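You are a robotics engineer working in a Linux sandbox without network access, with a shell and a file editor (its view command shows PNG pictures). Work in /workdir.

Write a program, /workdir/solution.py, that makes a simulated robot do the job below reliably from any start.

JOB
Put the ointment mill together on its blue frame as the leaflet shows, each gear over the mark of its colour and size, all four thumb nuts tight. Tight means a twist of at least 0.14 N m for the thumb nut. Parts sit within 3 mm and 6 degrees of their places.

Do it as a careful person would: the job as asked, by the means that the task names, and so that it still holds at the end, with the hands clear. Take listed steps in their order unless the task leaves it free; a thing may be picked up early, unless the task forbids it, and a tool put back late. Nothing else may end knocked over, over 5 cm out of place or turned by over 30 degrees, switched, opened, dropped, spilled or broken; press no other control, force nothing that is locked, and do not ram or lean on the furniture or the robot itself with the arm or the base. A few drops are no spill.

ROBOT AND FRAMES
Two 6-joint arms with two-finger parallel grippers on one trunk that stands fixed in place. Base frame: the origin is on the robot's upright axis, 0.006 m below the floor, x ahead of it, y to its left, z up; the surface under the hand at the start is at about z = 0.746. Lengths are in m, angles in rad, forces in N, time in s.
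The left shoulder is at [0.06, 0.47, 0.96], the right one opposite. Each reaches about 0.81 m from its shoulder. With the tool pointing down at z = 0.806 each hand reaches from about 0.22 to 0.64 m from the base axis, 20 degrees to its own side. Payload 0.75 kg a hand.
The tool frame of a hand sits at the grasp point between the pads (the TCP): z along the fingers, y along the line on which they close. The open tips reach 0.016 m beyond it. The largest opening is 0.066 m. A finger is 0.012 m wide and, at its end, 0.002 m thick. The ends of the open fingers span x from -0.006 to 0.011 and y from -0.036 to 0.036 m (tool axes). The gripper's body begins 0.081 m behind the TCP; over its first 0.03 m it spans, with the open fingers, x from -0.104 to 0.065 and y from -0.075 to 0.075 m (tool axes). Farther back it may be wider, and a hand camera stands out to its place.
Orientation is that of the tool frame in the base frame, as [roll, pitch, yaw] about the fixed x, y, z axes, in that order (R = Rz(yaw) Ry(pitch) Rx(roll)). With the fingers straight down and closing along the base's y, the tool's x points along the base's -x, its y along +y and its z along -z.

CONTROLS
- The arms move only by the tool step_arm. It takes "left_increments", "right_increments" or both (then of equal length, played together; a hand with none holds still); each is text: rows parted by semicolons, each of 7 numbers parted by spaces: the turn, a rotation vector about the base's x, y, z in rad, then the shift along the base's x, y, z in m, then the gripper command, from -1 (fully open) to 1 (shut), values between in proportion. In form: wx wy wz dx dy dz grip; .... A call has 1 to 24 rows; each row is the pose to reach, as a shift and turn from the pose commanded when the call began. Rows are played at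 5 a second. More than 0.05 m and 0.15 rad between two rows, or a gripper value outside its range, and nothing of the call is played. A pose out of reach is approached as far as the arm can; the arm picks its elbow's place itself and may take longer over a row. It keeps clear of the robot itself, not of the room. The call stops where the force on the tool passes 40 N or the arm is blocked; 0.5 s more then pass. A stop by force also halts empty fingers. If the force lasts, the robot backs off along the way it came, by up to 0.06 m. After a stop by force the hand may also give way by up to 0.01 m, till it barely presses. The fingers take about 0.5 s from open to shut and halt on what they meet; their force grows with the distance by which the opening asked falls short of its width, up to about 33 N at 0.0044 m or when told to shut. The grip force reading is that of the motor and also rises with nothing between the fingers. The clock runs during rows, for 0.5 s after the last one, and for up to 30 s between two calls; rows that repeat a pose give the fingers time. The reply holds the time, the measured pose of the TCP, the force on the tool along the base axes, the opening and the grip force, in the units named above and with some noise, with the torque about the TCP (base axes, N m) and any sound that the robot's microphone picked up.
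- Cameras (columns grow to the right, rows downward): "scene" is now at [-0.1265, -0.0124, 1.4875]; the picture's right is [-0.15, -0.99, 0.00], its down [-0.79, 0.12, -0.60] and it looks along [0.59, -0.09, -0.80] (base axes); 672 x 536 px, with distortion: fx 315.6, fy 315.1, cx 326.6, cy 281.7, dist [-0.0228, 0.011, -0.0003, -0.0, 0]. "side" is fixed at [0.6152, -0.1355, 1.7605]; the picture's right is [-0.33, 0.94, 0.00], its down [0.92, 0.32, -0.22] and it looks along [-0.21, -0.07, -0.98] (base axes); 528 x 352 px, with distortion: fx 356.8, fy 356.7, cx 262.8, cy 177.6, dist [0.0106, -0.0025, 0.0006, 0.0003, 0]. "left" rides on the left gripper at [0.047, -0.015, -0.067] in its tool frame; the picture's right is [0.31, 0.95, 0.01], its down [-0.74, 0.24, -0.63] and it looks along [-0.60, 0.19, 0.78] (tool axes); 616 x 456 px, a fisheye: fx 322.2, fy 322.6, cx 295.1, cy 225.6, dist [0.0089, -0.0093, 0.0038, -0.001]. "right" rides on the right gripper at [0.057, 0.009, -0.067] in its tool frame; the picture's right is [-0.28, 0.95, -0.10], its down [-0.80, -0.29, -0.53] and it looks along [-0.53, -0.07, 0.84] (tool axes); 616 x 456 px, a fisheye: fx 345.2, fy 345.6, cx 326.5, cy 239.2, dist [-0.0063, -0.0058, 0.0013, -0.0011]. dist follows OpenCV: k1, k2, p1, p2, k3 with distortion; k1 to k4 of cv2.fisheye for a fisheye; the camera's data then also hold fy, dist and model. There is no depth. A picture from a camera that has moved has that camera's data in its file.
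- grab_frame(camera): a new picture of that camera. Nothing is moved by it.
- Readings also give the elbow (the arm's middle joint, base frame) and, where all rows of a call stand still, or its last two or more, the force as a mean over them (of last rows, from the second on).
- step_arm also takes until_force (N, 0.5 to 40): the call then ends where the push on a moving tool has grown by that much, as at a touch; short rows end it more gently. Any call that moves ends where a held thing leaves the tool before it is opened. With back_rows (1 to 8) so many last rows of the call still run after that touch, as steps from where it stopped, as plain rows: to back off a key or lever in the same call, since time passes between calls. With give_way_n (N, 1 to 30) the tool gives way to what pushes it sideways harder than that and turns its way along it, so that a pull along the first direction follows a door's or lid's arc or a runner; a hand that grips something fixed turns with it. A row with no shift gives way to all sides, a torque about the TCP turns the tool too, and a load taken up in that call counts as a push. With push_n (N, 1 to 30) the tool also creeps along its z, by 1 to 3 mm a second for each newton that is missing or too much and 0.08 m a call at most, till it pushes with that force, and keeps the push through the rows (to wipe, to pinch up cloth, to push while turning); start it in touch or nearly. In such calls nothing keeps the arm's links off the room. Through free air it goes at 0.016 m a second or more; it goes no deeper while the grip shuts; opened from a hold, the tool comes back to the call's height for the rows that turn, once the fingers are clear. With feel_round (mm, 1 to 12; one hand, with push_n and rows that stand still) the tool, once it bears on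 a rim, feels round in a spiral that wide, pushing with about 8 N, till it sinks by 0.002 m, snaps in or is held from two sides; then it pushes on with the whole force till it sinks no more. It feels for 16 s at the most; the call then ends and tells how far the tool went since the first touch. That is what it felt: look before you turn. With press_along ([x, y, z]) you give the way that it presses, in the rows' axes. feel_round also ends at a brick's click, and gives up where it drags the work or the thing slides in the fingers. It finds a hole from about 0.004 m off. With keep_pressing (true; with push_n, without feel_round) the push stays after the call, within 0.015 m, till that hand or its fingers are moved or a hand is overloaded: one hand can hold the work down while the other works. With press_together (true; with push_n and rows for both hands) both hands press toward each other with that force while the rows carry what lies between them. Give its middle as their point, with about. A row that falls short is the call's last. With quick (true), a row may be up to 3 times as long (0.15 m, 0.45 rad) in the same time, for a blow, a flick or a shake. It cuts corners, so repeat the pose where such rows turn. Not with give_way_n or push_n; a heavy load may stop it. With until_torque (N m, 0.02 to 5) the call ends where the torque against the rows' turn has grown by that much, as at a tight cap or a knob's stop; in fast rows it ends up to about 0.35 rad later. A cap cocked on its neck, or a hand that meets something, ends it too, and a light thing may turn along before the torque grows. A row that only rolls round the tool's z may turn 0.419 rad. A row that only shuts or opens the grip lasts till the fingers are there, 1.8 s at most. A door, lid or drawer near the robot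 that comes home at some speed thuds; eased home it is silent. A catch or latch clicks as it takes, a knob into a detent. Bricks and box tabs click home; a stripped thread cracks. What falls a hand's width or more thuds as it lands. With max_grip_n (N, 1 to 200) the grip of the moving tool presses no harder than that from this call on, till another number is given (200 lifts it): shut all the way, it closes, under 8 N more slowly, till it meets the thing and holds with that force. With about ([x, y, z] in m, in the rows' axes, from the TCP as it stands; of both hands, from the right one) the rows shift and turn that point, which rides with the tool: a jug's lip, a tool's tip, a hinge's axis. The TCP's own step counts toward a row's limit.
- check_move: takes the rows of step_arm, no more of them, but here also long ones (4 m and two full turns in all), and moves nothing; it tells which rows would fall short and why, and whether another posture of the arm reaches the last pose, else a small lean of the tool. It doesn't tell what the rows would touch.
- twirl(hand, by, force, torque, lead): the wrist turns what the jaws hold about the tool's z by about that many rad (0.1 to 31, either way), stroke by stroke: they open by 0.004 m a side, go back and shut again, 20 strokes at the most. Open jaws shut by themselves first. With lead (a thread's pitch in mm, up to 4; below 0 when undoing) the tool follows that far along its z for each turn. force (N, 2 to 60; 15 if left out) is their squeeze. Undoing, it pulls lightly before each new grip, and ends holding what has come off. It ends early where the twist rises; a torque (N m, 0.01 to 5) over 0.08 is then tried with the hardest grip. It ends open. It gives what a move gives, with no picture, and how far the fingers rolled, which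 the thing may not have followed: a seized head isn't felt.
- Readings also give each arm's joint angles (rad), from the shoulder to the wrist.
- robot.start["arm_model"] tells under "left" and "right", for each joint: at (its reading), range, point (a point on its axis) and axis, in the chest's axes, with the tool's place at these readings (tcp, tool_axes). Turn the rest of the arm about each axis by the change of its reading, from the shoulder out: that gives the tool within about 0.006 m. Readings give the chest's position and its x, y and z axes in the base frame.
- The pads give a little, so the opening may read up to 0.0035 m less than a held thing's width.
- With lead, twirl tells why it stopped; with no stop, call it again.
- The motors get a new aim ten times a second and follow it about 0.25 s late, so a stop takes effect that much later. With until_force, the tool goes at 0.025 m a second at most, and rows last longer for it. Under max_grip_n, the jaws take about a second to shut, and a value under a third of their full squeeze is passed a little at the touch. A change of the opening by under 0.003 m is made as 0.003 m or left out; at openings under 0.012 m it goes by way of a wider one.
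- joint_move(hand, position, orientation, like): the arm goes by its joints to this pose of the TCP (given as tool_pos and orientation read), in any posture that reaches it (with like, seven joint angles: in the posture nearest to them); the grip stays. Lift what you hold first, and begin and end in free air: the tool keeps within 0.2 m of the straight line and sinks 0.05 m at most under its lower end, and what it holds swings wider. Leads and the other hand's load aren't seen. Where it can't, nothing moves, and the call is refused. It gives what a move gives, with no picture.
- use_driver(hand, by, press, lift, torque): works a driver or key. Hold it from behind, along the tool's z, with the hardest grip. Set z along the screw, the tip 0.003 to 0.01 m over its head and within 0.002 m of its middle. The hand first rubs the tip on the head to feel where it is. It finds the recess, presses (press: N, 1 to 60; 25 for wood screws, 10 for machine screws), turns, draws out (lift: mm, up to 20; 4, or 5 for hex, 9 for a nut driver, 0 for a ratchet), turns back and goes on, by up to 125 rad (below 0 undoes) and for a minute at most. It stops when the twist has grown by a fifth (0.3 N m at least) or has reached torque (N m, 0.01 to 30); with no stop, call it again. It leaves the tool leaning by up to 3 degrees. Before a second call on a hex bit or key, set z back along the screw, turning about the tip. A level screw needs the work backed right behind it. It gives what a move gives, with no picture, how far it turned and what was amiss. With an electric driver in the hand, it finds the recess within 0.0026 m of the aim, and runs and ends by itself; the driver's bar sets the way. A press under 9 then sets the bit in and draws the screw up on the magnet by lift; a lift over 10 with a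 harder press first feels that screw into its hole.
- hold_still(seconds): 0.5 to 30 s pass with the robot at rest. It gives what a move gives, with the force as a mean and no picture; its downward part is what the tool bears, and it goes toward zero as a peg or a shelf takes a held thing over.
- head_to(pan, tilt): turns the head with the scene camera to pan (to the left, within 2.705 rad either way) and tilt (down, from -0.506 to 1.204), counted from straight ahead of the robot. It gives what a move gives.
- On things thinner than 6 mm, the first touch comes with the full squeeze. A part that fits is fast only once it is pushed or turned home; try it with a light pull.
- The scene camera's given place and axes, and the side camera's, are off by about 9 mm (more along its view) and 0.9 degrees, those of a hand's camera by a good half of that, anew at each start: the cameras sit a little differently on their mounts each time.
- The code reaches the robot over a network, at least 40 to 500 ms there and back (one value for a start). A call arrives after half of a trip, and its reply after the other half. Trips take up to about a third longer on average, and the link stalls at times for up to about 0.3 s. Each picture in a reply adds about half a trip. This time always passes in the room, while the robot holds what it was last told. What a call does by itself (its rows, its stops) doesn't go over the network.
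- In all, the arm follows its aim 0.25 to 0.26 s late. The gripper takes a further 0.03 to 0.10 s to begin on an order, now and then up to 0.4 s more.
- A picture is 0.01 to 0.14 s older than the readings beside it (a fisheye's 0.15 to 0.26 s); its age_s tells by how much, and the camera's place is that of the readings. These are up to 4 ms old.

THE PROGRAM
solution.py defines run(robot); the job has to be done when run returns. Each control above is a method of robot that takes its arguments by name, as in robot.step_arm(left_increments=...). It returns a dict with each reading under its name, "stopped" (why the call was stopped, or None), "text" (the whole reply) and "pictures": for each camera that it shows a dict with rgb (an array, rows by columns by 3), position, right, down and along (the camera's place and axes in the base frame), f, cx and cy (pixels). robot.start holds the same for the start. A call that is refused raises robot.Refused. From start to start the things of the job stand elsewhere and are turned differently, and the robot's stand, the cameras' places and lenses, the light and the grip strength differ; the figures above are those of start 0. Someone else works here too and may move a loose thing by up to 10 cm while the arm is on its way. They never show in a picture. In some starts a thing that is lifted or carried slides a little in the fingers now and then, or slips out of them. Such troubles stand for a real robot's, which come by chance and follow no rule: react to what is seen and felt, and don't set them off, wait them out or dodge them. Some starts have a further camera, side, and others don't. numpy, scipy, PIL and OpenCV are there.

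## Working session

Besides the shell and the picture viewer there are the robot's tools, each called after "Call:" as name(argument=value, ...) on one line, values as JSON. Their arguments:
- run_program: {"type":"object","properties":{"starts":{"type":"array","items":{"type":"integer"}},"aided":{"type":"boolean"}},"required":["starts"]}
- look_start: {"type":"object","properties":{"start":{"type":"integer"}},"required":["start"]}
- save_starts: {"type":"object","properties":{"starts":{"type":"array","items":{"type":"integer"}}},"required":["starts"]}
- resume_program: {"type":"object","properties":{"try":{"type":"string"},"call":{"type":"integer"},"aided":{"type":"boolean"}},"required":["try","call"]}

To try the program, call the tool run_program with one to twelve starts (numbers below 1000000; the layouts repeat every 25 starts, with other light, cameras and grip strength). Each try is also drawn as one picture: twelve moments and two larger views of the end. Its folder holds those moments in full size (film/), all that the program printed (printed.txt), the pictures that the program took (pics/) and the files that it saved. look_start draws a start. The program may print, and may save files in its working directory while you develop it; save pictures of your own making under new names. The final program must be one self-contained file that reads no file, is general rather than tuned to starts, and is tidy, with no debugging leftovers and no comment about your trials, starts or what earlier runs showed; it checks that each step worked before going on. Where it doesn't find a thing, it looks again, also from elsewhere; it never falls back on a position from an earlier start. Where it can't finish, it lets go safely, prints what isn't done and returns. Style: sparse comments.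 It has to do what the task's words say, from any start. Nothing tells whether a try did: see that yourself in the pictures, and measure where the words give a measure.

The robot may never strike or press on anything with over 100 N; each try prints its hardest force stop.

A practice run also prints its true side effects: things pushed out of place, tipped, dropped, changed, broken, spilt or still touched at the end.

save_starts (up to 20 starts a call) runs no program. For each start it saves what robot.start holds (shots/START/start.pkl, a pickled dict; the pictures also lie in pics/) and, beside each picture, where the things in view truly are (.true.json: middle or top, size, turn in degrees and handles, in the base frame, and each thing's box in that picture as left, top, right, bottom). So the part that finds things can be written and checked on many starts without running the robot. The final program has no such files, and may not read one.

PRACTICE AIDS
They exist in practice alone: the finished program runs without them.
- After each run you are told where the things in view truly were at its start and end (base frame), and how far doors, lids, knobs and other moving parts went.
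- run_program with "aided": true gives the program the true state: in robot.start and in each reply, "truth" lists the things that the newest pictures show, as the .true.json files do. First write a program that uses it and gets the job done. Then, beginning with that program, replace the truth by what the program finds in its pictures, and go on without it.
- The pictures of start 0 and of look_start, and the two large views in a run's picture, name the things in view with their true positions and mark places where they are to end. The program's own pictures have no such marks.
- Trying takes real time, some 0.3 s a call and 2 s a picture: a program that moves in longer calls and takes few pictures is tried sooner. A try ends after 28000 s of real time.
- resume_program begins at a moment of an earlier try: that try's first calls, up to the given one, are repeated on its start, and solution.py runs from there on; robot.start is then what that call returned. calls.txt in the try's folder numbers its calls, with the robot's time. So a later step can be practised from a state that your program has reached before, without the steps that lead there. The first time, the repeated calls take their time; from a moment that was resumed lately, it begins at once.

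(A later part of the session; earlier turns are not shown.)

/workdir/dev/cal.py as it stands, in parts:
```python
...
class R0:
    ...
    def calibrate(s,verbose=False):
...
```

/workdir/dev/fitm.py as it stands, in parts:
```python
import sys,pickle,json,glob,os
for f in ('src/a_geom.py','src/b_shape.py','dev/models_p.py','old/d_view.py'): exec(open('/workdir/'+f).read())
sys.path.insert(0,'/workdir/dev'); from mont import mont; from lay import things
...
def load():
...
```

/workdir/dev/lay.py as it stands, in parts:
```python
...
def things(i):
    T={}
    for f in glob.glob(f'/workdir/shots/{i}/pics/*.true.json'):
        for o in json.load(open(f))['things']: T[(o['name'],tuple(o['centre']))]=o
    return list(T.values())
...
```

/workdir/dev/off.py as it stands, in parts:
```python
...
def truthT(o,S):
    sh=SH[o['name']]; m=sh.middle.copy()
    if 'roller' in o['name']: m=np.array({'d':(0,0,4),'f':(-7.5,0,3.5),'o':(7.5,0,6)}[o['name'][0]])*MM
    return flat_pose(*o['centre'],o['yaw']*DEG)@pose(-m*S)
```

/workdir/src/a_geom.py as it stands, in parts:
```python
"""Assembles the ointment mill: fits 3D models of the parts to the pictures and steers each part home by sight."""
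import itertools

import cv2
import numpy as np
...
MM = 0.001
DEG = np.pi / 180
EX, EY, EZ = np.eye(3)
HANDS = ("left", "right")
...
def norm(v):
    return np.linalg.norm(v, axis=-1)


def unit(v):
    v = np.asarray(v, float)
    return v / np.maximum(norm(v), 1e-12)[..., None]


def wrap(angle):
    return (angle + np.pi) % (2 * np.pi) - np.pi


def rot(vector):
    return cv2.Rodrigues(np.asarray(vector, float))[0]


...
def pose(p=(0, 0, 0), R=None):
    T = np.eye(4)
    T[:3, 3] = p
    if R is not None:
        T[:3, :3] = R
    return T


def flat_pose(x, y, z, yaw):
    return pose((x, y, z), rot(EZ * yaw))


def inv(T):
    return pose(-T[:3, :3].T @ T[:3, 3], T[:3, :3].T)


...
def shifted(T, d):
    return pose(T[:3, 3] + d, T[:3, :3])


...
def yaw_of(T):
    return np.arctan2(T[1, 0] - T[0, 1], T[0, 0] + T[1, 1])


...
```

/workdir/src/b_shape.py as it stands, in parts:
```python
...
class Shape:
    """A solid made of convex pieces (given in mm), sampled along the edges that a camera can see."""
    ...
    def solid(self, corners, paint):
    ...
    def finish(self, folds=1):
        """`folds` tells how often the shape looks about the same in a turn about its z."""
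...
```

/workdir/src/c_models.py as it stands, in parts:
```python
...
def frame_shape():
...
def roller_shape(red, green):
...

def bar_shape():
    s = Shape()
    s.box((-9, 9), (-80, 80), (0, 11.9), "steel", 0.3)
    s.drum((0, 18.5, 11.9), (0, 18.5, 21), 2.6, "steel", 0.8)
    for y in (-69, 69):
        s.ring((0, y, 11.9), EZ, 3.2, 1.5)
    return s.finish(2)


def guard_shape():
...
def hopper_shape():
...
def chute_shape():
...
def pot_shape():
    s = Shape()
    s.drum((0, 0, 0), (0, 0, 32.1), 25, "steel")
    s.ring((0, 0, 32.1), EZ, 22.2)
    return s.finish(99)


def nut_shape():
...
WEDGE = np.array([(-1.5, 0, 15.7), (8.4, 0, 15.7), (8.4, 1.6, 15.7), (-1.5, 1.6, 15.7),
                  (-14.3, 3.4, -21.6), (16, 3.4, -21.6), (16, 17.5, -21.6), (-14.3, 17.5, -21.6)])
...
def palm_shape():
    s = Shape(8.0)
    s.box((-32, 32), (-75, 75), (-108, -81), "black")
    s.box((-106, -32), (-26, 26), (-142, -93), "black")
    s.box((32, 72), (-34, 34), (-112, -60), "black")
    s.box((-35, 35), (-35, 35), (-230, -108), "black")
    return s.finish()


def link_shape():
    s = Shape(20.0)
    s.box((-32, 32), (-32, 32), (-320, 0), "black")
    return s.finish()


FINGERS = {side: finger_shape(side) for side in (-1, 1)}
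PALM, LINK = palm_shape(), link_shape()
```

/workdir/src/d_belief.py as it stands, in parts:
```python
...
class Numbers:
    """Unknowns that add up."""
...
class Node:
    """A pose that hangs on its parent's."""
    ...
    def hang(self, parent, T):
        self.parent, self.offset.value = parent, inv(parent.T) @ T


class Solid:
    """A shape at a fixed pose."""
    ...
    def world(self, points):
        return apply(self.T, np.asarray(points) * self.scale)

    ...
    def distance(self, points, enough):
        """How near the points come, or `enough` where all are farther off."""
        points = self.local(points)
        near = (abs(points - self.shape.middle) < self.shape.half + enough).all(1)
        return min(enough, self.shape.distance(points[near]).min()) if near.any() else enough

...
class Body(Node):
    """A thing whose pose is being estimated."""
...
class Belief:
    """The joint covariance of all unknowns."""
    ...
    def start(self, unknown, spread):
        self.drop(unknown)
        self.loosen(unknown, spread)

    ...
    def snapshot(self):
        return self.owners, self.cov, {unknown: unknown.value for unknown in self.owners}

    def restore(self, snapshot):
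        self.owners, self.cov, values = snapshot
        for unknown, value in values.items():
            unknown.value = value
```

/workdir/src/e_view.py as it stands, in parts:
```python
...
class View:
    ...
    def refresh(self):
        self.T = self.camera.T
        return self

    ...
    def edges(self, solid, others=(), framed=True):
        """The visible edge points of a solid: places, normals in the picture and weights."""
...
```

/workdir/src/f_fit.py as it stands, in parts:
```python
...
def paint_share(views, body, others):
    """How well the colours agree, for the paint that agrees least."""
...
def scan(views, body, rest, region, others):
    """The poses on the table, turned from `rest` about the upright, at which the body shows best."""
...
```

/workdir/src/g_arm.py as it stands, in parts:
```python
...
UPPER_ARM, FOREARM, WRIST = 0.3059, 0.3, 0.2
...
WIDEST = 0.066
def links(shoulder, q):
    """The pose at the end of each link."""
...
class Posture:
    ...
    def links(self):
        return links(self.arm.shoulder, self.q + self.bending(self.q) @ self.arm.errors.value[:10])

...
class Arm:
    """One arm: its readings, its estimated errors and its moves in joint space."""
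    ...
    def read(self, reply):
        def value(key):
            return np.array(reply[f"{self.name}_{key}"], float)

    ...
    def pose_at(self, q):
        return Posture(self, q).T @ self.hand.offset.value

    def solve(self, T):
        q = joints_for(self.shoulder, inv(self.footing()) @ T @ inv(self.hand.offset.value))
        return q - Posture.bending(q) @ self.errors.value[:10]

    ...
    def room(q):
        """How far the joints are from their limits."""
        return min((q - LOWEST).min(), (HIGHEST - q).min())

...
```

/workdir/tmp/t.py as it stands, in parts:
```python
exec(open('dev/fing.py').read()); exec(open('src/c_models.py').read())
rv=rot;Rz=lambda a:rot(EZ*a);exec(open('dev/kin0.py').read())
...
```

View /workdir/tmp/m.png

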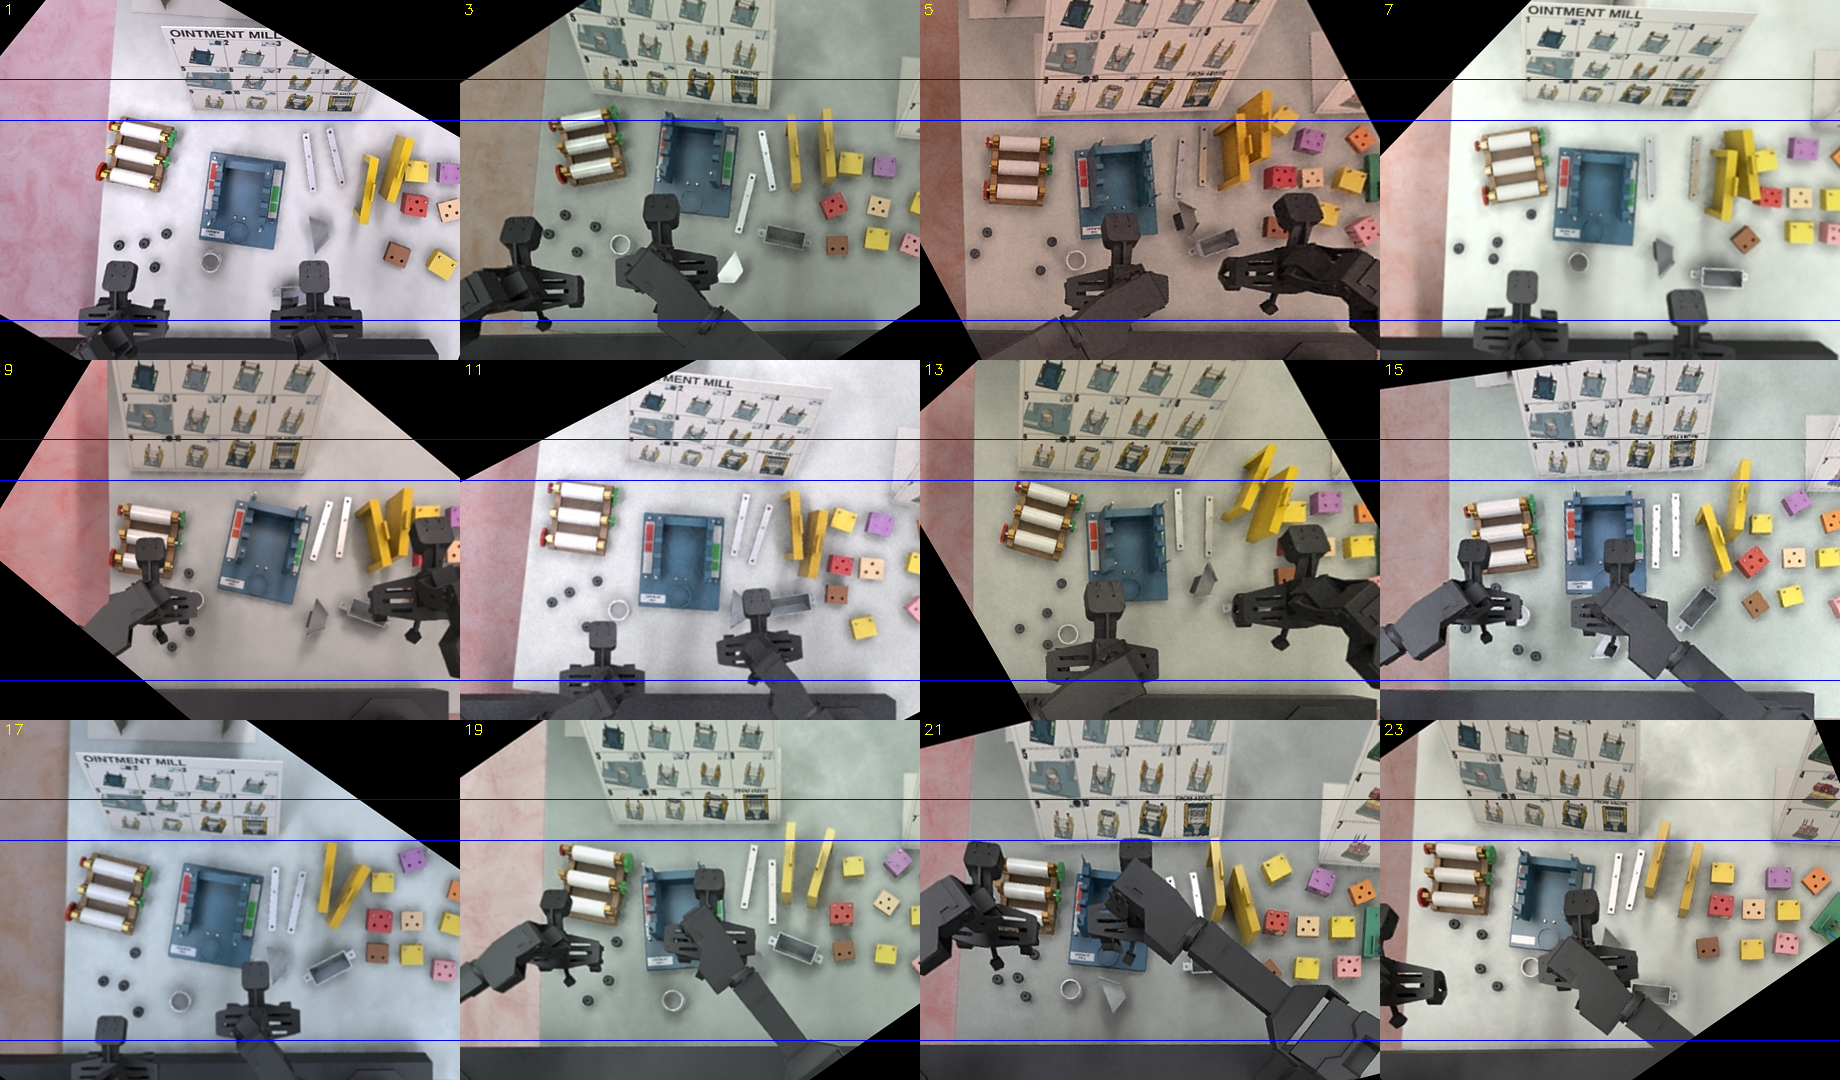

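```bash
cd /workdir; export OMP_NUM_THREADS=1 OPENBLAS_NUM_THREADS=1
python3 - <<'E'
s=open('src/a_geom.py').read()
s=s.replace("import itertools\n","import itertools\nfrom collections import namedtuple\n")
open('src/a_geom.py','w').write(s)
s=open('src/c_models.py').read()
s=s.replace('''def bar_shape():''','''def cradle_shape():
    s = Shape(5.0)
    s.box((-72, 72), (-90, 90), (0, 6), "brass")
    for side in (-1, 1):
        s.box((54 * side, 70 * side), (-88, 88), (6, 24), "brass")
    return s.finish(2)


def bar_shape():''')
s=s.replace('''    s.box((32, 72), (-34, 34), (-112, -60), "black")''','''    s.box((32, 70), (-30, 30), (-100, -62), "black")''')
s=s.replace('''FINGERS = {''','''def stand_shape():
    s = Shape(200.0)
    s.box((0, 172), (-500, 500), (740, 835), "black")
    return s.finish()


TIP = WEDGE[:2].mean(0) * MM
FINGERS = {''').replace("PALM, LINK = palm_shape(), link_shape()","PALM, LINK, STAND = palm_shape(), link_shape(), stand_shape()")
s+='''# ---------------------------------------------------------------- how each part is held and where it goes

Grasp = namedtuple("Grasp", "R point back width play cost")
Kind = namedtuple("Kind", "name shape grasps turns entry gate")


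def grasps(point, across, into, width, play, leans, cost=0.0):
    """Holds with the fingertips down to `point`, closing along `across` and leaning about that line."""
    for lean, flip in itertools.product(np.array(leans) * DEG, (1, -1)):
        y, z = flip * across, rot(across * lean) @ into
        R = np.c_[np.cross(y, z), y, z]
        yield Grasp(R, np.array(point) * MM, R @ TIP + into * 5 * MM * abs(np.sin(lean)), width * MM, play * MM, cost)


def roller_grasps():
    for x, roll in itertools.product((-15, 0, 15), range(-42, 43, 7)):
        R = rot(EX * roll * DEG)
        yield from grasps(x * EX - 7 * R[:, 2], R[:, 1], -R[:, 2], 36.2, 9, range(-40, 41, 10), abs(x) / 30)


def round_grasps(height, width, play):
    for yaw in range(0, 180, 20):
        yield from grasps(EZ * height, rot(EZ * yaw * DEG) @ EX, -EZ, width, play, range(-40, 41, 10))


def chute_grasps():
    for side, along in itertools.product((-1, 1), (0.35, 0.5, 0.65)):
        point = (side * (17.3 + 30 * along), -28 + 44 * along, 44.5 + 20.3 * along)
        yield from grasps(point, unit((44, -30 * side, 0)), -EZ, 2.2, 14, range(-40, 41, 10), 2 * (0.65 - along))


def line_grasps(points, across, width, play, costs):
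    return [grasp for point, cost in zip(points, costs)
            for grasp in grasps(point, across, -EZ, width, play, range(-56, 57, 8), cost)]


def roller_kind(name, red, green):
    return Kind(name, roller_shape(red, green), list(roller_grasps()), 1, 24, (0, 0, 38))


FRAME = Kind("frame", frame_shape(), line_grasps([(x, -31, 58) for x in (-62, 62)], EX, 16.7, 22, (0, 0)), 1, 0, None)
DRIVE = roller_kind("drive roller", 12.9, 22.7)
FEED = roller_kind("feed roller", 24.2, 0)
OUTLET = roller_kind("outlet roller", 0, 14.2)
POT = Kind("pot", pot_shape(), list(round_grasps(15, 50, 16)), 18, 5, (0, -3, 20))
CHUTE = Kind("chute", chute_shape(), list(chute_grasps()), 1, 10, (0, -4, 26))
GUARD = Kind("guard", guard_shape(), line_grasps([(6, 0, 104)], EX, 5.6, 20, [0]), 1, 10, (12, 0, 26))
BAR = Kind("clamp bar", bar_shape(), line_grasps([(0, y, 2.5) for y in (0, -20, 20)], EX, 18, 12, (0, 1, 1)), 1, 22,
           (0, 0, 38))
NUT = Kind("thumb nut", nut_shape(), list(round_grasps(3, 26, 14)), 18, 10, (0, 0, 25))
HOPPER = Kind("hopper", hopper_shape(), line_grasps([(0, 0, 27)], EY, 46, 18, [0]), 2, 9, (0, 0, 32))
ROLLERS = (DRIVE, FEED, OUTLET)
CRADLE, CRADLE_HEIGHT = cradle_shape(), 36 * MM

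# The leaflet's steps: a part, and its place on the frame (x, y, z in mm, turn in degrees).
STEPS = [(DRIVE, (0, 31, 82, 0)), (FEED, (0, 68, 82, 0)), (OUTLET, (0, -6, 82, 0)),
         (POT, (0, -87.4, 12, 0)), (CHUTE, (0, -43, 12, 0)),
         (GUARD, (-87, 31, 12, 180)), (GUARD, (87, 31, 12, 0)),
         (BAR, (-62, 31, 112, 0)), (BAR, (62, 31, 112, 0)),
         *[(NUT, (x, y, 124, 0)) for y in (100, -38) for x in (62, -62)],
         (HOPPER, (0, 49.5, 105.7, 0))]


'''
open('src/c_models.py','w').write(s)
E
cat > src/i_plan.py <<'E'
# ---------------------------------------------------------------- planning

Carry = namedtuple("Carry", "cost arm grasp target drop")


def hand_solids(T, opening):
    return [Solid(FINGERS[side], T @ pose(EY * side * opening / 2)) for side in (-1, 1)] + [Solid(PALM, T)]


def arm_solids(arm, q, opening):
    return hand_solids(arm.pose_at(q), opening) + [Solid(LINK, links(arm.shoulder, q)[3])]


def clearance(solids, obstacles, enough):
    return min([enough] + [a.clearance(b, enough) for a in solids for b in obstacles])


class Planner:
    """Chooses holds and ways that the arms can reach and that touch nothing."""

    def __init__(self, world, arms):
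        self.world, self.arms = world, arms

    def hold(self, grasp):
        return pose(grasp.point * self.world.size - grasp.back, grasp.R)

    def opening(self, grasp, play=None):
        return min(WIDEST, grasp.width * self.world.size + (grasp.play if play is None else play))

    def free_space(self, solids, obstacles, enough):
        """The clearance from the obstacles, the robot's stand and the leaflet that leans back behind the work."""
        corners = np.vstack([solid.world(solid.shape.corners) for solid in solids])
        rear = (self.world.rear + 0.35 * (corners[:, 2] - self.world.height) - corners[:, 0]).min()
        return min(rear, clearance(solids, obstacles + [Solid(STAND, np.eye(4))], enough))

    def grip_space(self, arm, T, opening, obstacles):
        solids = arm_solids(arm, arm.solve(T), opening)
        lowest = [solid.world(solid.shape.corners)[:, 2].min() - self.world.height for solid in solids]
        return min(self.free_space(solids[:2], obstacles, 4 * MM), min(lowest[:2]) + 2 * MM,
                   self.free_space(solids[2:], obstacles, 8 * MM) - 4 * MM, min(lowest[2:]) - 4 * MM)

    @staticmethod
    def strain(arm, T):
        """A cost for reaching a pose; infinite out of reach."""
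        if norm(T[:3, 3] - WRIST * T[:3, 2] - arm.shoulder) > UPPER_ARM + FOREARM:
            return np.inf
        q = arm.solve(T)
        if arm.room(q) < 0.03:
            return np.inf
        return ((max(0, 0.55 - q[2]) / 0.25) ** 2 + (max(0, 0.5 - q[4]) / 0.25) ** 2 + (max(0, q[1] - 1.25) / 0.12) ** 2
                + 0.2 * q[3] ** 2 + 0.03 * q[5] ** 2 + 1.5 * (1 + T[2, 2]))

    def carries(self, part, start, targets, arms):
        """All reachable ways to take the part from `start` to one of the targets, the easiest first."""
        turns = [pose(R=rot(EZ * 2 * np.pi * i / part.kind.turns)) for i in range(part.kind.turns)]
        found, known = [], {}
        for arm, grasp in itertools.product(arms, part.kind.grasps):
            hold = self.hold(grasp)
            cost = grasp.cost + self.strain(arm, start @ hold)
            for (i, target), turn in itertools.product(enumerate(targets), turns if np.isfinite(cost) else ()):
                key = (arm.name, i, *np.rint(turn @ hold * 999.9).flat)
                if key not in known:
                    known[key] = self.strain(arm, target @ turn @ hold)
                if np.isfinite(known[key]):
                    found.append(Carry(cost + known[key], arm, grasp, target @ turn, 0.0))
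        return sorted(found, key=lambda carry: carry.cost)

    def best_carry(self, part, start, targets, arms=None, ignore=()):
        obstacles, best, known = self.world.solids(part, *ignore), None, {}

        def space(arm, T, opening, own=None):
            key = (arm.name, opening, *np.rint(T * 999.9).flat)
            if key not in known:
                known[key] = self.grip_space(arm, T, opening, obstacles)
                if own is not None and clearance(hand_solids(T, opening), [own], MM) < MM:
                    known[key] = -1.0
            return known[key]

        for carry in self.carries(part, start, targets, arms or self.arms):
            if best and carry.cost >= best.cost:
                break
            hold = self.hold(carry.grasp)
            taking = space(carry.arm, start @ hold, self.opening(carry.grasp), part.solid(start))
            # The rollers nearly touch, so the fingers may have to let one slide the last bit down its slots.
            for drop in np.arange(0, 15 if part.kind in ROLLERS else 1, 2) * MM if taking > 0.5 * MM else ():
                leaving = space(carry.arm, shifted(carry.target, EZ * drop) @ hold, self.opening(carry.grasp, 3 * MM))
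                leaving += 2 * MM * (part.kind in ROLLERS)
                cost = carry.cost + drop / (5 * MM) + sum(max(0, 4 - s / MM) ** 2 / 4 for s in (taking, leaving))
                if leaving > 0.5 * MM and (not best or cost < best.cost):
                    best = carry._replace(cost=cost, drop=drop)
        return best


E
cat > dev/feas.py <<'E'
exec(open('/workdir/dev/off.py').read())
KN={'mill frame':FRAME,'drive roller':DRIVE,'feed roller':FEED,'outlet roller':OUTLET,'clamp bar':BAR,'gear guard':GUARD,'hopper':HOPPER,'outlet chute':CHUTE,'catch pot':POT,'thumb nut':NUT}
class W0:
    def __init__(s,n):
        s.start=pickle.load(open(f'/workdir/shots/{n}/start.pkl','rb')); s.robot=s; s.belief=Belief(); s.arms=[Arm(s,h) for h in HANDS]
        T=things(n); f=[o for o in T if o['name']=='mill frame'][0]; s.size=sum(f['size'])/.576*.994; s.height=f['foot_top_z'][0]; s.parts=[]; sc=Numbers([s.size])
        for o in T:
            if o['name'] in KN:
                b=Body(o['name'],KN[o['name']].shape,None,truthT(o,s.size),sc); b.kind=KN[o['name']]; s.parts.append(b)
                if b.kind not in ROLLERS: b.offset.value[2,3]=s.height
        s.frame=[b for b in s.parts if b.kind is FRAME][0]
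        s.cradle=Body('cradle',CRADLE,None,shifted([b for b in s.parts if b.kind is OUTLET][0].T,-EZ*.036*s.size),sc); s.cradle.kind=None; s.parts.append(s.cradle)
        s.rear=max(b.T[0,3] for b in s.parts)+.04
    def picture(s,n,r): return r['pictures'][n]
    def solids(s,*ex): return [b.solid() for b in s.parts if b not in ex]
def trial(n,spot,pull):
    w=W0(n); P=Planner(w,w.arms); F=flat_pose(spot[0],spot[1],w.height,spot[2]*DEG); out=[]
    def tell(c):
        if not c: return '  ----   '
        return '%s%4.1f/%2d%s'%(c.arm.name[0].upper(),c.cost,np.arccos(-(c.target@P.hold(c.grasp))[2,2])/DEG,' abcdefgh'[round(c.drop/.002)])
    out.append(tell(P.best_carry(w.frame,w.frame.T,[F],ignore=[b for b in w.parts if b.kind in(NUT,POT,CHUTE,HOPPER)]))); w.frame.offset.value=F
    for b in w.parts:
        if b.kind in ROLLERS or b is w.cradle: b.offset.value=shifted(b.T,-pull*w.cradle.T[:3,1])
    blk=[b for b in w.parts if b.kind in(NUT,POT,CHUTE,HOPPER) and b.solid().clearance(w.frame.solid(),.02)<.02]
    for i,b in enumerate(blk): b.offset.value[:2,3]=(.26,-.33-.11*(b.kind is HOPPER)) if b.kind in(CHUTE,HOPPER) else (.25,.15+.06*i)
    done=[]
    for k,seat in STEPS:
        T=F@flat_pose(*np.array(seat[:3])*MM*w.size,seat[3]*DEG)
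        C=[(P.best_carry(b,b.T,[T]),b) for b in w.parts if b.kind is k and b not in done][:2]
        if not C: out.append(' missing '); continue
        c,b=min(C,key=lambda x:x[0].cost if x[0] else 99); out.append(tell(c)); b.offset.value=T; done.append(b)
    print('%2d'%n,'|'.join(out),''.join(b.kind.name.split()[-1][0] for b in blk),flush=True)
if __name__=='__main__':
    spot=eval(sys.argv[1]); print(spot,'frame drive feed outlet pot chute guardL guardR barL barR nuts RR RL FR FL hopper')
    for n in eval(sys.argv[3]): trial(n,spot,float(sys.argv[2]))
E
time (python3 dev/feas.py "(0.315,-0.03,-90)" 0.04 "(0,1,2,3,8,9,13,16,19,20)" > tmp/a.txt & python3 dev/feas.py "(0.335,-0.12,-90)" 0.04 "(0,1,2,3,8,9,13,16,19,20)" > tmp/b.txt; wait); cat tmp/a.txt tmp/b.txt
```

```text
(0.315, -0.03, -90) frame drive feed outlet pot chute guardL guardR barL barR nuts RR RL FR FL hopper
 0 R 0.1/ 0 |L 0.2/17 |L 3.2/24g|L 2.2/29d|L 0.0/ 0 |R 0.4/19 |R 0.2/15 |R 0.0/ 0 |R 1.3/ 0 |R 1.5/15 |L 0.8/29 |L 0.0/ 0 |L 0.3/19 |  ----   |R 0.0/ 0  pnnn
 1 R 0.0/ 0 |  ----   |L 3.6/12g|L 1.4/42 |L 0.1/ 0 |R 0.4/19 |R 0.2/15 |R 0.0/ 0 |R 1.4/ 0 |R 1.4/ 0 |L 0.8/29 |L 0.0/ 0 |L 0.3/19 |L 0.3/20 |R 0.0/ 0  pnn
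 2 R 0.2/15 |  ----   |L 3.3/24g|L 1.4/42 |L 0.1/ 0 |R 0.4/19 |R 0.2/15 |R 0.0/ 0 |R 1.4/ 0 |R 1.4/ 7 |L 0.8/29 |L 0.0/ 0 |L 0.2/10 |L 0.2/10 |R 0.0/ 0  c
 3 R 0.0/ 0 |  ----   |L 3.7/21g|L 1.3/42 |L 0.1/ 0 |R 0.4/19 |R 0.2/15 |R 0.0/ 0 |R 1.3/ 0 |R 1.3/ 0 |L 0.8/29 |L 0.0/ 0 |L 0.2/10 |L 0.3/19 |R 0.0/ 0  p
 8 R 0.1/ 0 |L 0.1/ 7 |L 3.3/24g|L 1.5/42 |L 0.0/ 0 |R 0.4/19 |R 0.4/24 |R 0.1/ 7 |R 1.2/ 7 |R 1.3/15 |L 0.8/29 |L 0.0/ 0 |L 0.2/10 |L 0.4/19 |R 0.0/ 0  
 9 R 0.0/ 0 |L 0.2/17 |L 3.2/24g|L 2.6/21e|L 0.1/ 0 |R 0.4/19 |R 0.2/15 |R 0.0/ 0 |R 1.4/ 7 |R 1.5/ 7 |L 0.8/29 |L 0.1/ 0 |L 0.3/19 |  ----   |R 0.1/ 0  pnnn
13 R 0.0/ 0 |L 0.4/17 |L 3.3/24g|L 1.5/42 |L 0.0/ 0 |R 0.3/19 |R 0.2/15 |R 0.2/15 |R 1.4/ 0 |R 1.5/15 |L 0.8/29 |L 0.1/10 |L 0.4/19 |L 0.4/19 |R 0.1/ 0  p
16 R 0.1/ 0 |  ----   |L 4.5/10g|L 1.4/42 |L 0.0/ 0 |R 0.4/19 |R 0.2/15 |R 0.0/ 0 |R 1.3/ 0 |R 1.3/ 0 |L 0.8/29 |L 0.0/ 0 |L 0.3/19 |  ----   |R 0.0/ 0  pn
19 R 0.0/ 0 |L 0.4/24 |L 3.3/24g|L 2.2/42 |L 0.1/10 |R 0.4/19 |R 0.2/15 |R 0.0/ 0 |R 1.2/ 7 |R 1.2/ 0 |L 0.8/29 |L 0.1/ 0 |L 0.4/19 |L 0.2/10 |R 0.0/ 0  pnn
20 R 0.0/ 0 |L 0.3/17 |L 3.2/24g|L 1.4/42 |L 0.0/ 0 |R 0.3/19 |R 0.2/15 |R 0.0/ 0 |R 1.3/ 0 |R 1.4/ 7 |L 0.8/29 |L 0.0/ 0 |L 0.2/10 |L 0.1/10 |R 0.1/ 7  hpn
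(0.335, -0.12, -90) frame drive feed outlet pot chute guardL guardR barL barR nuts RR RL FR FL hopper
 0 R 0.0/ 0 |L 0.4/24 |L 5.2/29g|L 2.0/36b|L 1.6/10 |R 0.4/19 |R 0.0/ 0 |R 0.0/ 0 |R 1.3/ 0 |R 1.5/15 |R 0.4/20 |L 0.5/20 |L 2.8/40 |L 1.0/19 |R 0.0/ 0  p
 1 R 0.0/ 0 |  ----   |L 4.9/29g|L 2.1/29d|  ----   |R 0.4/19 |R 0.0/ 0 |R 0.0/ 0 |R 1.4/ 0 |R 1.4/ 0 |R 0.1/10 |L 0.4/20 |L 0.9/29 |L 0.2/10 |R 0.1/ 7  hp
 2 R 0.2/15 |  ----   |L 5.0/29g|L 2.0/36b|  ----   |R 0.4/19 |R 0.1/ 0 |R 0.3/15 |R 1.4/ 0 |R 1.4/ 7 |  ----   |L 0.5/19 |L 0.9/29 |L 0.1/10 |R 0.2/ 7  hc
 3 R 0.0/ 0 |  ----   |L 5.1/29g|L 1.5/42a|R 0.3/10 |R 0.6/19 |R 0.0/ 0 |R 0.0/ 0 |R 1.3/ 0 |R 1.3/ 0 |R 1.2/40 |L 0.4/19 |L 0.9/29 |L 0.1/10 |R 0.0/ 0  c
 8 R 0.0/ 0 |L 0.4/24 |L 5.6/29g|L 2.7/29d|L 1.4/10 |R 0.4/19 |R 0.2/ 7 |R 0.5/24 |R 1.2/ 7 |R 1.3/15 |R 1.5/40 |R 0.2/19 |L 1.1/40 |L 0.1/10 |R 0.1/ 7  hc
 9 R 0.0/ 0 |L 0.6/21 |L 5.0/29g|L 2.2/29d|L 1.9/10 |R 0.4/19 |R 0.0/ 0 |R 0.0/ 0 |R 1.4/ 7 |R 1.4/ 7 |R 0.1/10 |L 0.5/20 |L 0.9/29 |L 0.2/10 |R 0.1/ 0  pnn
13 R 0.0/ 0 |L 1.0/24 |L 5.0/29g|L 2.3/29d|R 0.3/10 |R 0.4/19 |R 0.0/ 0 |R 0.2/15 |R 1.4/ 0 |R 1.5/15 |R 0.2/19 |L 0.5/19 |L 0.9/29 |L 0.1/10 |R 0.1/ 0  c
16 R 0.0/ 0 |  ----   |L 5.2/29g|L 2.0/36b|L 1.6/10 |R 0.4/19 |R 0.0/ 0 |R 0.0/ 0 |R 1.3/ 0 |R 1.3/ 0 |  ----   |L 0.4/20 |L 1.0/29 |  ----   |R 0.0/ 0  c
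19 R 0.0/ 0 |L 0.4/24 |L 5.5/29g|L 2.3/29d|L 1.5/10 |R 0.4/19 |R 0.0/ 0 |R 0.0/ 0 |R 1.2/ 0 |R 1.2/ 0 |R 0.3/10 |R 0.3/19 |L 1.0/29 |L 0.2/10 |R 0.0/ 0  p
20 R 0.0/ 0 |L 0.5/24 |L 5.1/29g|L 1.8/42a|L 1.7/10 |R 0.4/19 |R 0.1/ 7 |R 0.0/ 0 |R 1.3/ 0 |R 1.3/ 7 |  ----   |R 0.2/20 |L 0.9/29 |L 0.1/10 |R 0.1/ 7  hcp
real	1m7.298s
user	1m54.382s
sys	0m0.244s
```

```bash
cd /workdir; export OMP_NUM_THREADS=1 OPENBLAS_NUM_THREADS=1
cat > src/h_world.py <<'E'
# ---------------------------------------------------------------- the things on the table

WORKSPACE = ((0.2, 0.76), (-0.6, 0.38))
KIT = (GUARD, DRIVE, FEED, OUTLET, CHUTE, NUT, HOPPER, POT, BAR)
FLIP = pose(R=rot(EZ * np.pi))


class Part(Body):
    def __init__(self, kind, world, T):
        super().__init__(kind.name, kind.shape, world.table, inv(world.table.T) @ T, world.scale)
        self.kind, self.seat = kind, None


class World:
    """Where the table, the frame and the parts are believed to be."""

    def __init__(self):
        self.belief = Belief()
        self.table, self.scale = Node(None, pose((0.45, 0, 0.74))), Numbers([0.96])
        self.belief.start(self.table.offset, [0, 0, 8 * MM, 0, 0, 0])
        self.belief.start(self.scale, [0.03])
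        self.frame, self.cradle, self.parts, self.rear = None, None, [], WORKSPACE[0][1]

    @property
    def size(self):
        return self.scale.value[0]

    @property
    def height(self):
        return self.table.T[2, 3]

    @property
    def bodies(self):
        return [body for body in (self.frame, self.cradle) if body] + self.parts

    def solids(self, *left_out):
        return [body.solid() for body in self.bodies if body not in left_out]

    def loose(self, *kinds):
        return [part for part in self.parts if part.kind in kinds and part.parent is self.table]

    def seat_pose(self, seat, frame=None):
        return (self.frame.T if frame is None else frame) @ flat_pose(*np.array(seat[:3]) * MM * self.size, seat[3] * DEG)

    def doubt(self, part, shift, turn):
        """Lets a part be off by about this much, in the ways in which it can move."""
        if part.parent is self.table and part.kind not in ROLLERS:
            spread = np.kron(np.eye(2), part.T[:3, :3].T) * [shift, shift, 0.2 * MM, 0, 0, turn]
        else:
            spread = [shift, shift, min(shift, 2 * MM), turn, turn / 2, turn]
        self.belief.start(part.offset, spread)

    def judge(self, part, views):
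        """Fits the part to the views and tells how well it agrees with them, from 0 to 1."""
        share, amount = fit(self.belief, [(view, part) for view in views], self.bodies)
        return share * amount / (amount + 6) * min(1.0, paint_share(views, part, self.bodies) / 0.65)

    def track(self, part, views, least=0.5, poses=None):
        """Refines a part from the best of some poses; changes nothing where the pictures don't bear it out."""
        before, best, after = self.belief.snapshot(), least, None
        for T in poses or [part.T]:
            part.hang(part.parent, T)
            score = self.judge(part, views)
            if score > best:
                best, after = score, self.belief.snapshot()
            self.belief.restore(before)
        self.belief.restore(after or before)
        return best if after else 0.0

    def best_views(self, part, views, count=4):
        solid = part.solid()
        worth = [view.refresh().edges(solid, self.solids(part) + [b.solid() for b in view.blockers])[2].sum()
                 / norm(view.eye - solid.middle) for view in views]
        return [views[i] for i in np.argsort(worth)[::-1][:count]]

    def find(self, kind, views, region=WORKSPACE, count=1):
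        """Looks for parts of one kind and adds those that it finds."""
        rest = pose(EZ * (self.height + CRADLE_HEIGHT * self.size * (kind in ROLLERS)))
        peaks = scan(views, Part(kind, self, rest), rest, region, self.bodies)
        trials, before, found = [], self.belief.snapshot(), []
        for _, T in peaks[:4 + 3 * count]:
            for turn in (np.eye(4), FLIP)[:1 + (kind.shape.folds == 2 > kind.turns)]:
                part = Part(kind, self, T @ turn)
                self.doubt(part, 5 * MM, 3 * DEG)
                trials.append((self.judge(part, self.best_views(part, views)), part.T))
                self.belief.restore(before)
        for score, T in sorted(trials, key=lambda trial: -trial[0]):
            part = Part(kind, self, T)
            inside = part.solid().world(part.shape.inside)
            if score > 0.52 and len(found) < count and all(s.distance(inside, MM) > 0 for s in self.solids(self.cradle)):
                self.doubt(part, 2 * MM, 1 * DEG)
                self.parts.append(part)
                found.append(part)
        return found

    def forget(self, part):
        self.parts.remove(part)
        self.belief.drop(part.offset)


E
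python3 - <<'E'
s=open('src/c_models.py').read()
s=s.replace('''Kind = namedtuple("Kind", "name shape grasps turns entry gate")
''','''

class Kind:
    """A sort of part. It fits its place in `turns` attitudes, meets it `entry` above it and comes in by `gate`."""

    def __init__(self, name, shape, holds, turns=1, entry=0, gate=(0, 0, 0)):
        self.name, self.shape, self.grasps, self.turns = name, shape, list(holds), turns
        self.entry, self.gate = entry * MM, np.array(gate) * MM
''').replace(", 1, 0, None)",")").replace("list(roller_grasps())","roller_grasps()").replace("list(round_grasps(15, 50, 16))","round_grasps(15, 50, 16)").replace("list(chute_grasps())","chute_grasps()").replace("list(round_grasps(3, 26, 14))","round_grasps(3, 26, 14)")
open('src/c_models.py','w').write(s)
s=open('src/d_belief.py').read()
open('src/d_belief.py','w').write(s)
E
cat > tmp/t2.py <<'E'
__name__='x'; exec(open('dev/cal.py').read())
R0.js=0.0003
oj=World.judge; SC=[]
def j(self,p,v):
    s=oj(self,p,v); SC.append((s,p.T)); return s
World.judge=j
for n in map(int,sys.argv[1:]):
    r=R0(n); r.calibrate(); S=r.scale.value[0]; G=pose(r.frame.T[:3,3]-truthT(r.tf,S)[:3,3])
    w=World(); w.belief,w.table,w.scale,w.frame=r.belief,r.table,r.scale,r.frame
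    V=[r.views[i] for i in (0,1,2,3,5,6,9,10,11,13,14)]
    for v in r.views[1:]:
        if v not in V: w.belief.drop(v.camera.parent.offset)
    t=time.time()
    for k in KIT:
        SC.clear(); TT=[G@truthT(o,S) for o in r.truth if o['name'].endswith(k.name)]
        F=w.find(k,V,count=len(TT))
        def ok(T): return any(norm(T[:2,3]-A[:2,3])<.004 and (k.turns>2 or abs(wrap((yaw_of(T)-yaw_of(A))*k.turns))<.1) for A in TT)
        good=[s for s,T in SC if ok(T)]; bad=sorted([(round(float(s),2),int(min(norm(T[:2,3]-A[:2,3]) for A in TT)*1000)) for s,T in SC if not ok(T)])[::-1]
        print(n,k.name,[int(ok(p.T)) for p in F],np.array([min(good),max(good)]) if good else None,'bad',bad[:1],[b for b in bad if b[1]>30][:1])
    print('time',time.time()-t)
E
python3 tmp/t2.py 1 2 9 > tmp/a.txt & python3 tmp/t2.py 7 8 13 >tmp/b.txt; wait; paste tmp/a.txt tmp/b.txt
```

```text
1 guard [0, 1] [0.64 0.77] bad [(0.78, 4)] [(0.51, 34)]	7 guard [0, 1] [0.74 0.83] bad [(0.83, 5)] [(0.45, 44)]
1 drive roller [1] [0.72 0.72] bad [(0.08, 56)] [(0.08, 56)]	7 drive roller [1] [0.59 0.59] bad [(0.08, 59)] [(0.08, 59)]
1 feed roller [1] [0.83 0.83] bad [(0.19, 728)] [(0.19, 728)]	7 feed roller [1] [0.74 0.74] bad [(0.07, 653)] [(0.07, 653)]
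1 outlet roller [1] [0.79 0.79] bad [(0.15, 134)] [(0.15, 134)]	7 outlet roller [1] [0.77 0.77] bad [(0.14, 134)] [(0.14, 134)]
1 chute [1] [0.68 0.68] bad [(0.34, 333)] [(0.34, 333)]	7 chute [1] [0.72 0.72] bad [(0.47, 380)] [(0.47, 380)]
1 thumb nut [1, 1, 1, 1] [0.83 0.88] bad [(0.46, 534)] [(0.46, 534)]	7 thumb nut [1, 1, 1, 1] [0.86 0.9 ] bad [(0.48, 432)] [(0.48, 432)]
1 hopper [1] [0.68 0.68] bad [(0.67, 5)] [(0.38, 439)]	7 hopper [1] [0.67 0.67] bad [(0.66, 5)] [(0.26, 288)]
1 pot [1] [0.67 0.67] bad [(0.44, 506)] [(0.44, 506)]	7 pot [1] [0.72 0.72] bad [(0.49, 453)] [(0.49, 453)]
1 clamp bar [1, 0] [0.8 0.8] bad [(0.8, 12)] [(0.55, 31)]	7 clamp bar [1, 1] [0.75 0.78] bad [(0.74, 1)] [(0.48, 32)]
time 47.76177167892456	time 46.58296799659729
2 guard [0, 1] [0.73 0.84] bad [(0.84, 11)] [(0.4, 67)]	8 guard [1, 1] [0.71 0.83] bad [(0.83, 4)] [(0.45, 45)]
2 drive roller [1] [0.77 0.77] bad [(0.07, 55)] [(0.07, 55)]	8 drive roller [1] [0.76 0.76] bad [(0.13, 61)] [(0.13, 61)]
2 feed roller [1] [0.81 0.81] bad [(0.31, 60)] [(0.31, 60)]	8 feed roller [1] [0.74 0.74] bad [(0.08, 62)] [(0.08, 62)]
2 outlet roller [1] [0.81 0.81] bad [(0.13, 87)] [(0.13, 87)]	8 outlet roller [1] [0.78 0.78] bad [(0.13, 147)] [(0.13, 147)]
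2 chute [1] [0.7 0.7] bad [(0.41, 84)] [(0.41, 84)]	8 chute [1] [0.72 0.72] bad [(0.33, 58)] [(0.33, 58)]
2 thumb nut [1, 1, 1, 1] [0.77 0.89] bad [(0.46, 424)] [(0.46, 424)]	8 thumb nut [1, 1, 1, 1] [0.83 0.9 ] bad [(0.43, 543)] [(0.43, 543)]
2 hopper [1] [0.69 0.69] bad [(0.39, 38)] [(0.39, 38)]	8 hopper [1] [0.68 0.68] bad [(0.68, 7)] [(0.37, 198)]
2 pot [1] [0.81 0.81] bad [(0.4, 508)] [(0.4, 508)]	8 pot [1] [0.75 0.75] bad [(0.45, 465)] [(0.45, 465)]
2 clamp bar [1, 1] [0.73 0.79] bad [(0.73, 1)] [(0.55, 40)]	8 clamp bar [1, 1] [0.74 0.78] bad [(0.75, 1)] [(0.6, 52)]
time 49.724385499954224	time 51.1597855091095
9 guard [1, 1] [0.59 0.81] bad [(0.81, 10)] [(0.36, 45)]	13 guard [1, 0] [0.8  0.83] bad [(0.8, 10)] [(0.37, 36)]
9 drive roller [1] [0.75 0.75] bad [(0.08, 55)] [(0.08, 55)]	13 drive roller [1] [0.74 0.74] bad [(0.23, 34)] [(0.23, 34)]
9 feed roller [1] [0.75 0.75] bad [(0.75, 5)] [(0.06, 104)]	13 feed roller [1] [0.76 0.76] bad [(0.13, 95)] [(0.13, 95)]
9 outlet roller [1] [0.78 0.78] bad [(0.11, 113)] [(0.11, 113)]	13 outlet roller [1] [0.74 0.74] bad [(0.41, 23)] [(0.04, 134)]
9 chute [0] [0.68 0.68] bad [(0.68, 8)] [(0.27, 191)]	13 chute [1] [0.7 0.7] bad [(0.19, 314)] [(0.19, 314)]
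9 thumb nut [1, 1, 1, 1] [0.86 0.92] bad [(0.39, 402)] [(0.39, 402)]	13 thumb nut [1, 1, 1, 1] [0.88 0.9 ] bad [(0.43, 505)] [(0.43, 505)]
9 hopper [0] [0.63 0.63] bad [(0.63, 4)] [(0.35, 572)]	13 hopper [1] [0.68 0.68] bad [(0.33, 260)] [(0.33, 260)]
9 pot [1] [0.82 0.88] bad [(0.45, 338)] [(0.45, 338)]	13 pot [1] [0.76 0.76] bad [(0.44, 414)] [(0.44, 414)]
9 clamp bar [0, 0] [0.74 0.82] bad [(0.84, 7)] [(0.52, 48)]	13 clamp bar [1, 1] [0.72 0.79] bad [(0.76, 1)] [(0.48, 33)]
time 48.67643618583679	time 49.50624179840088
```

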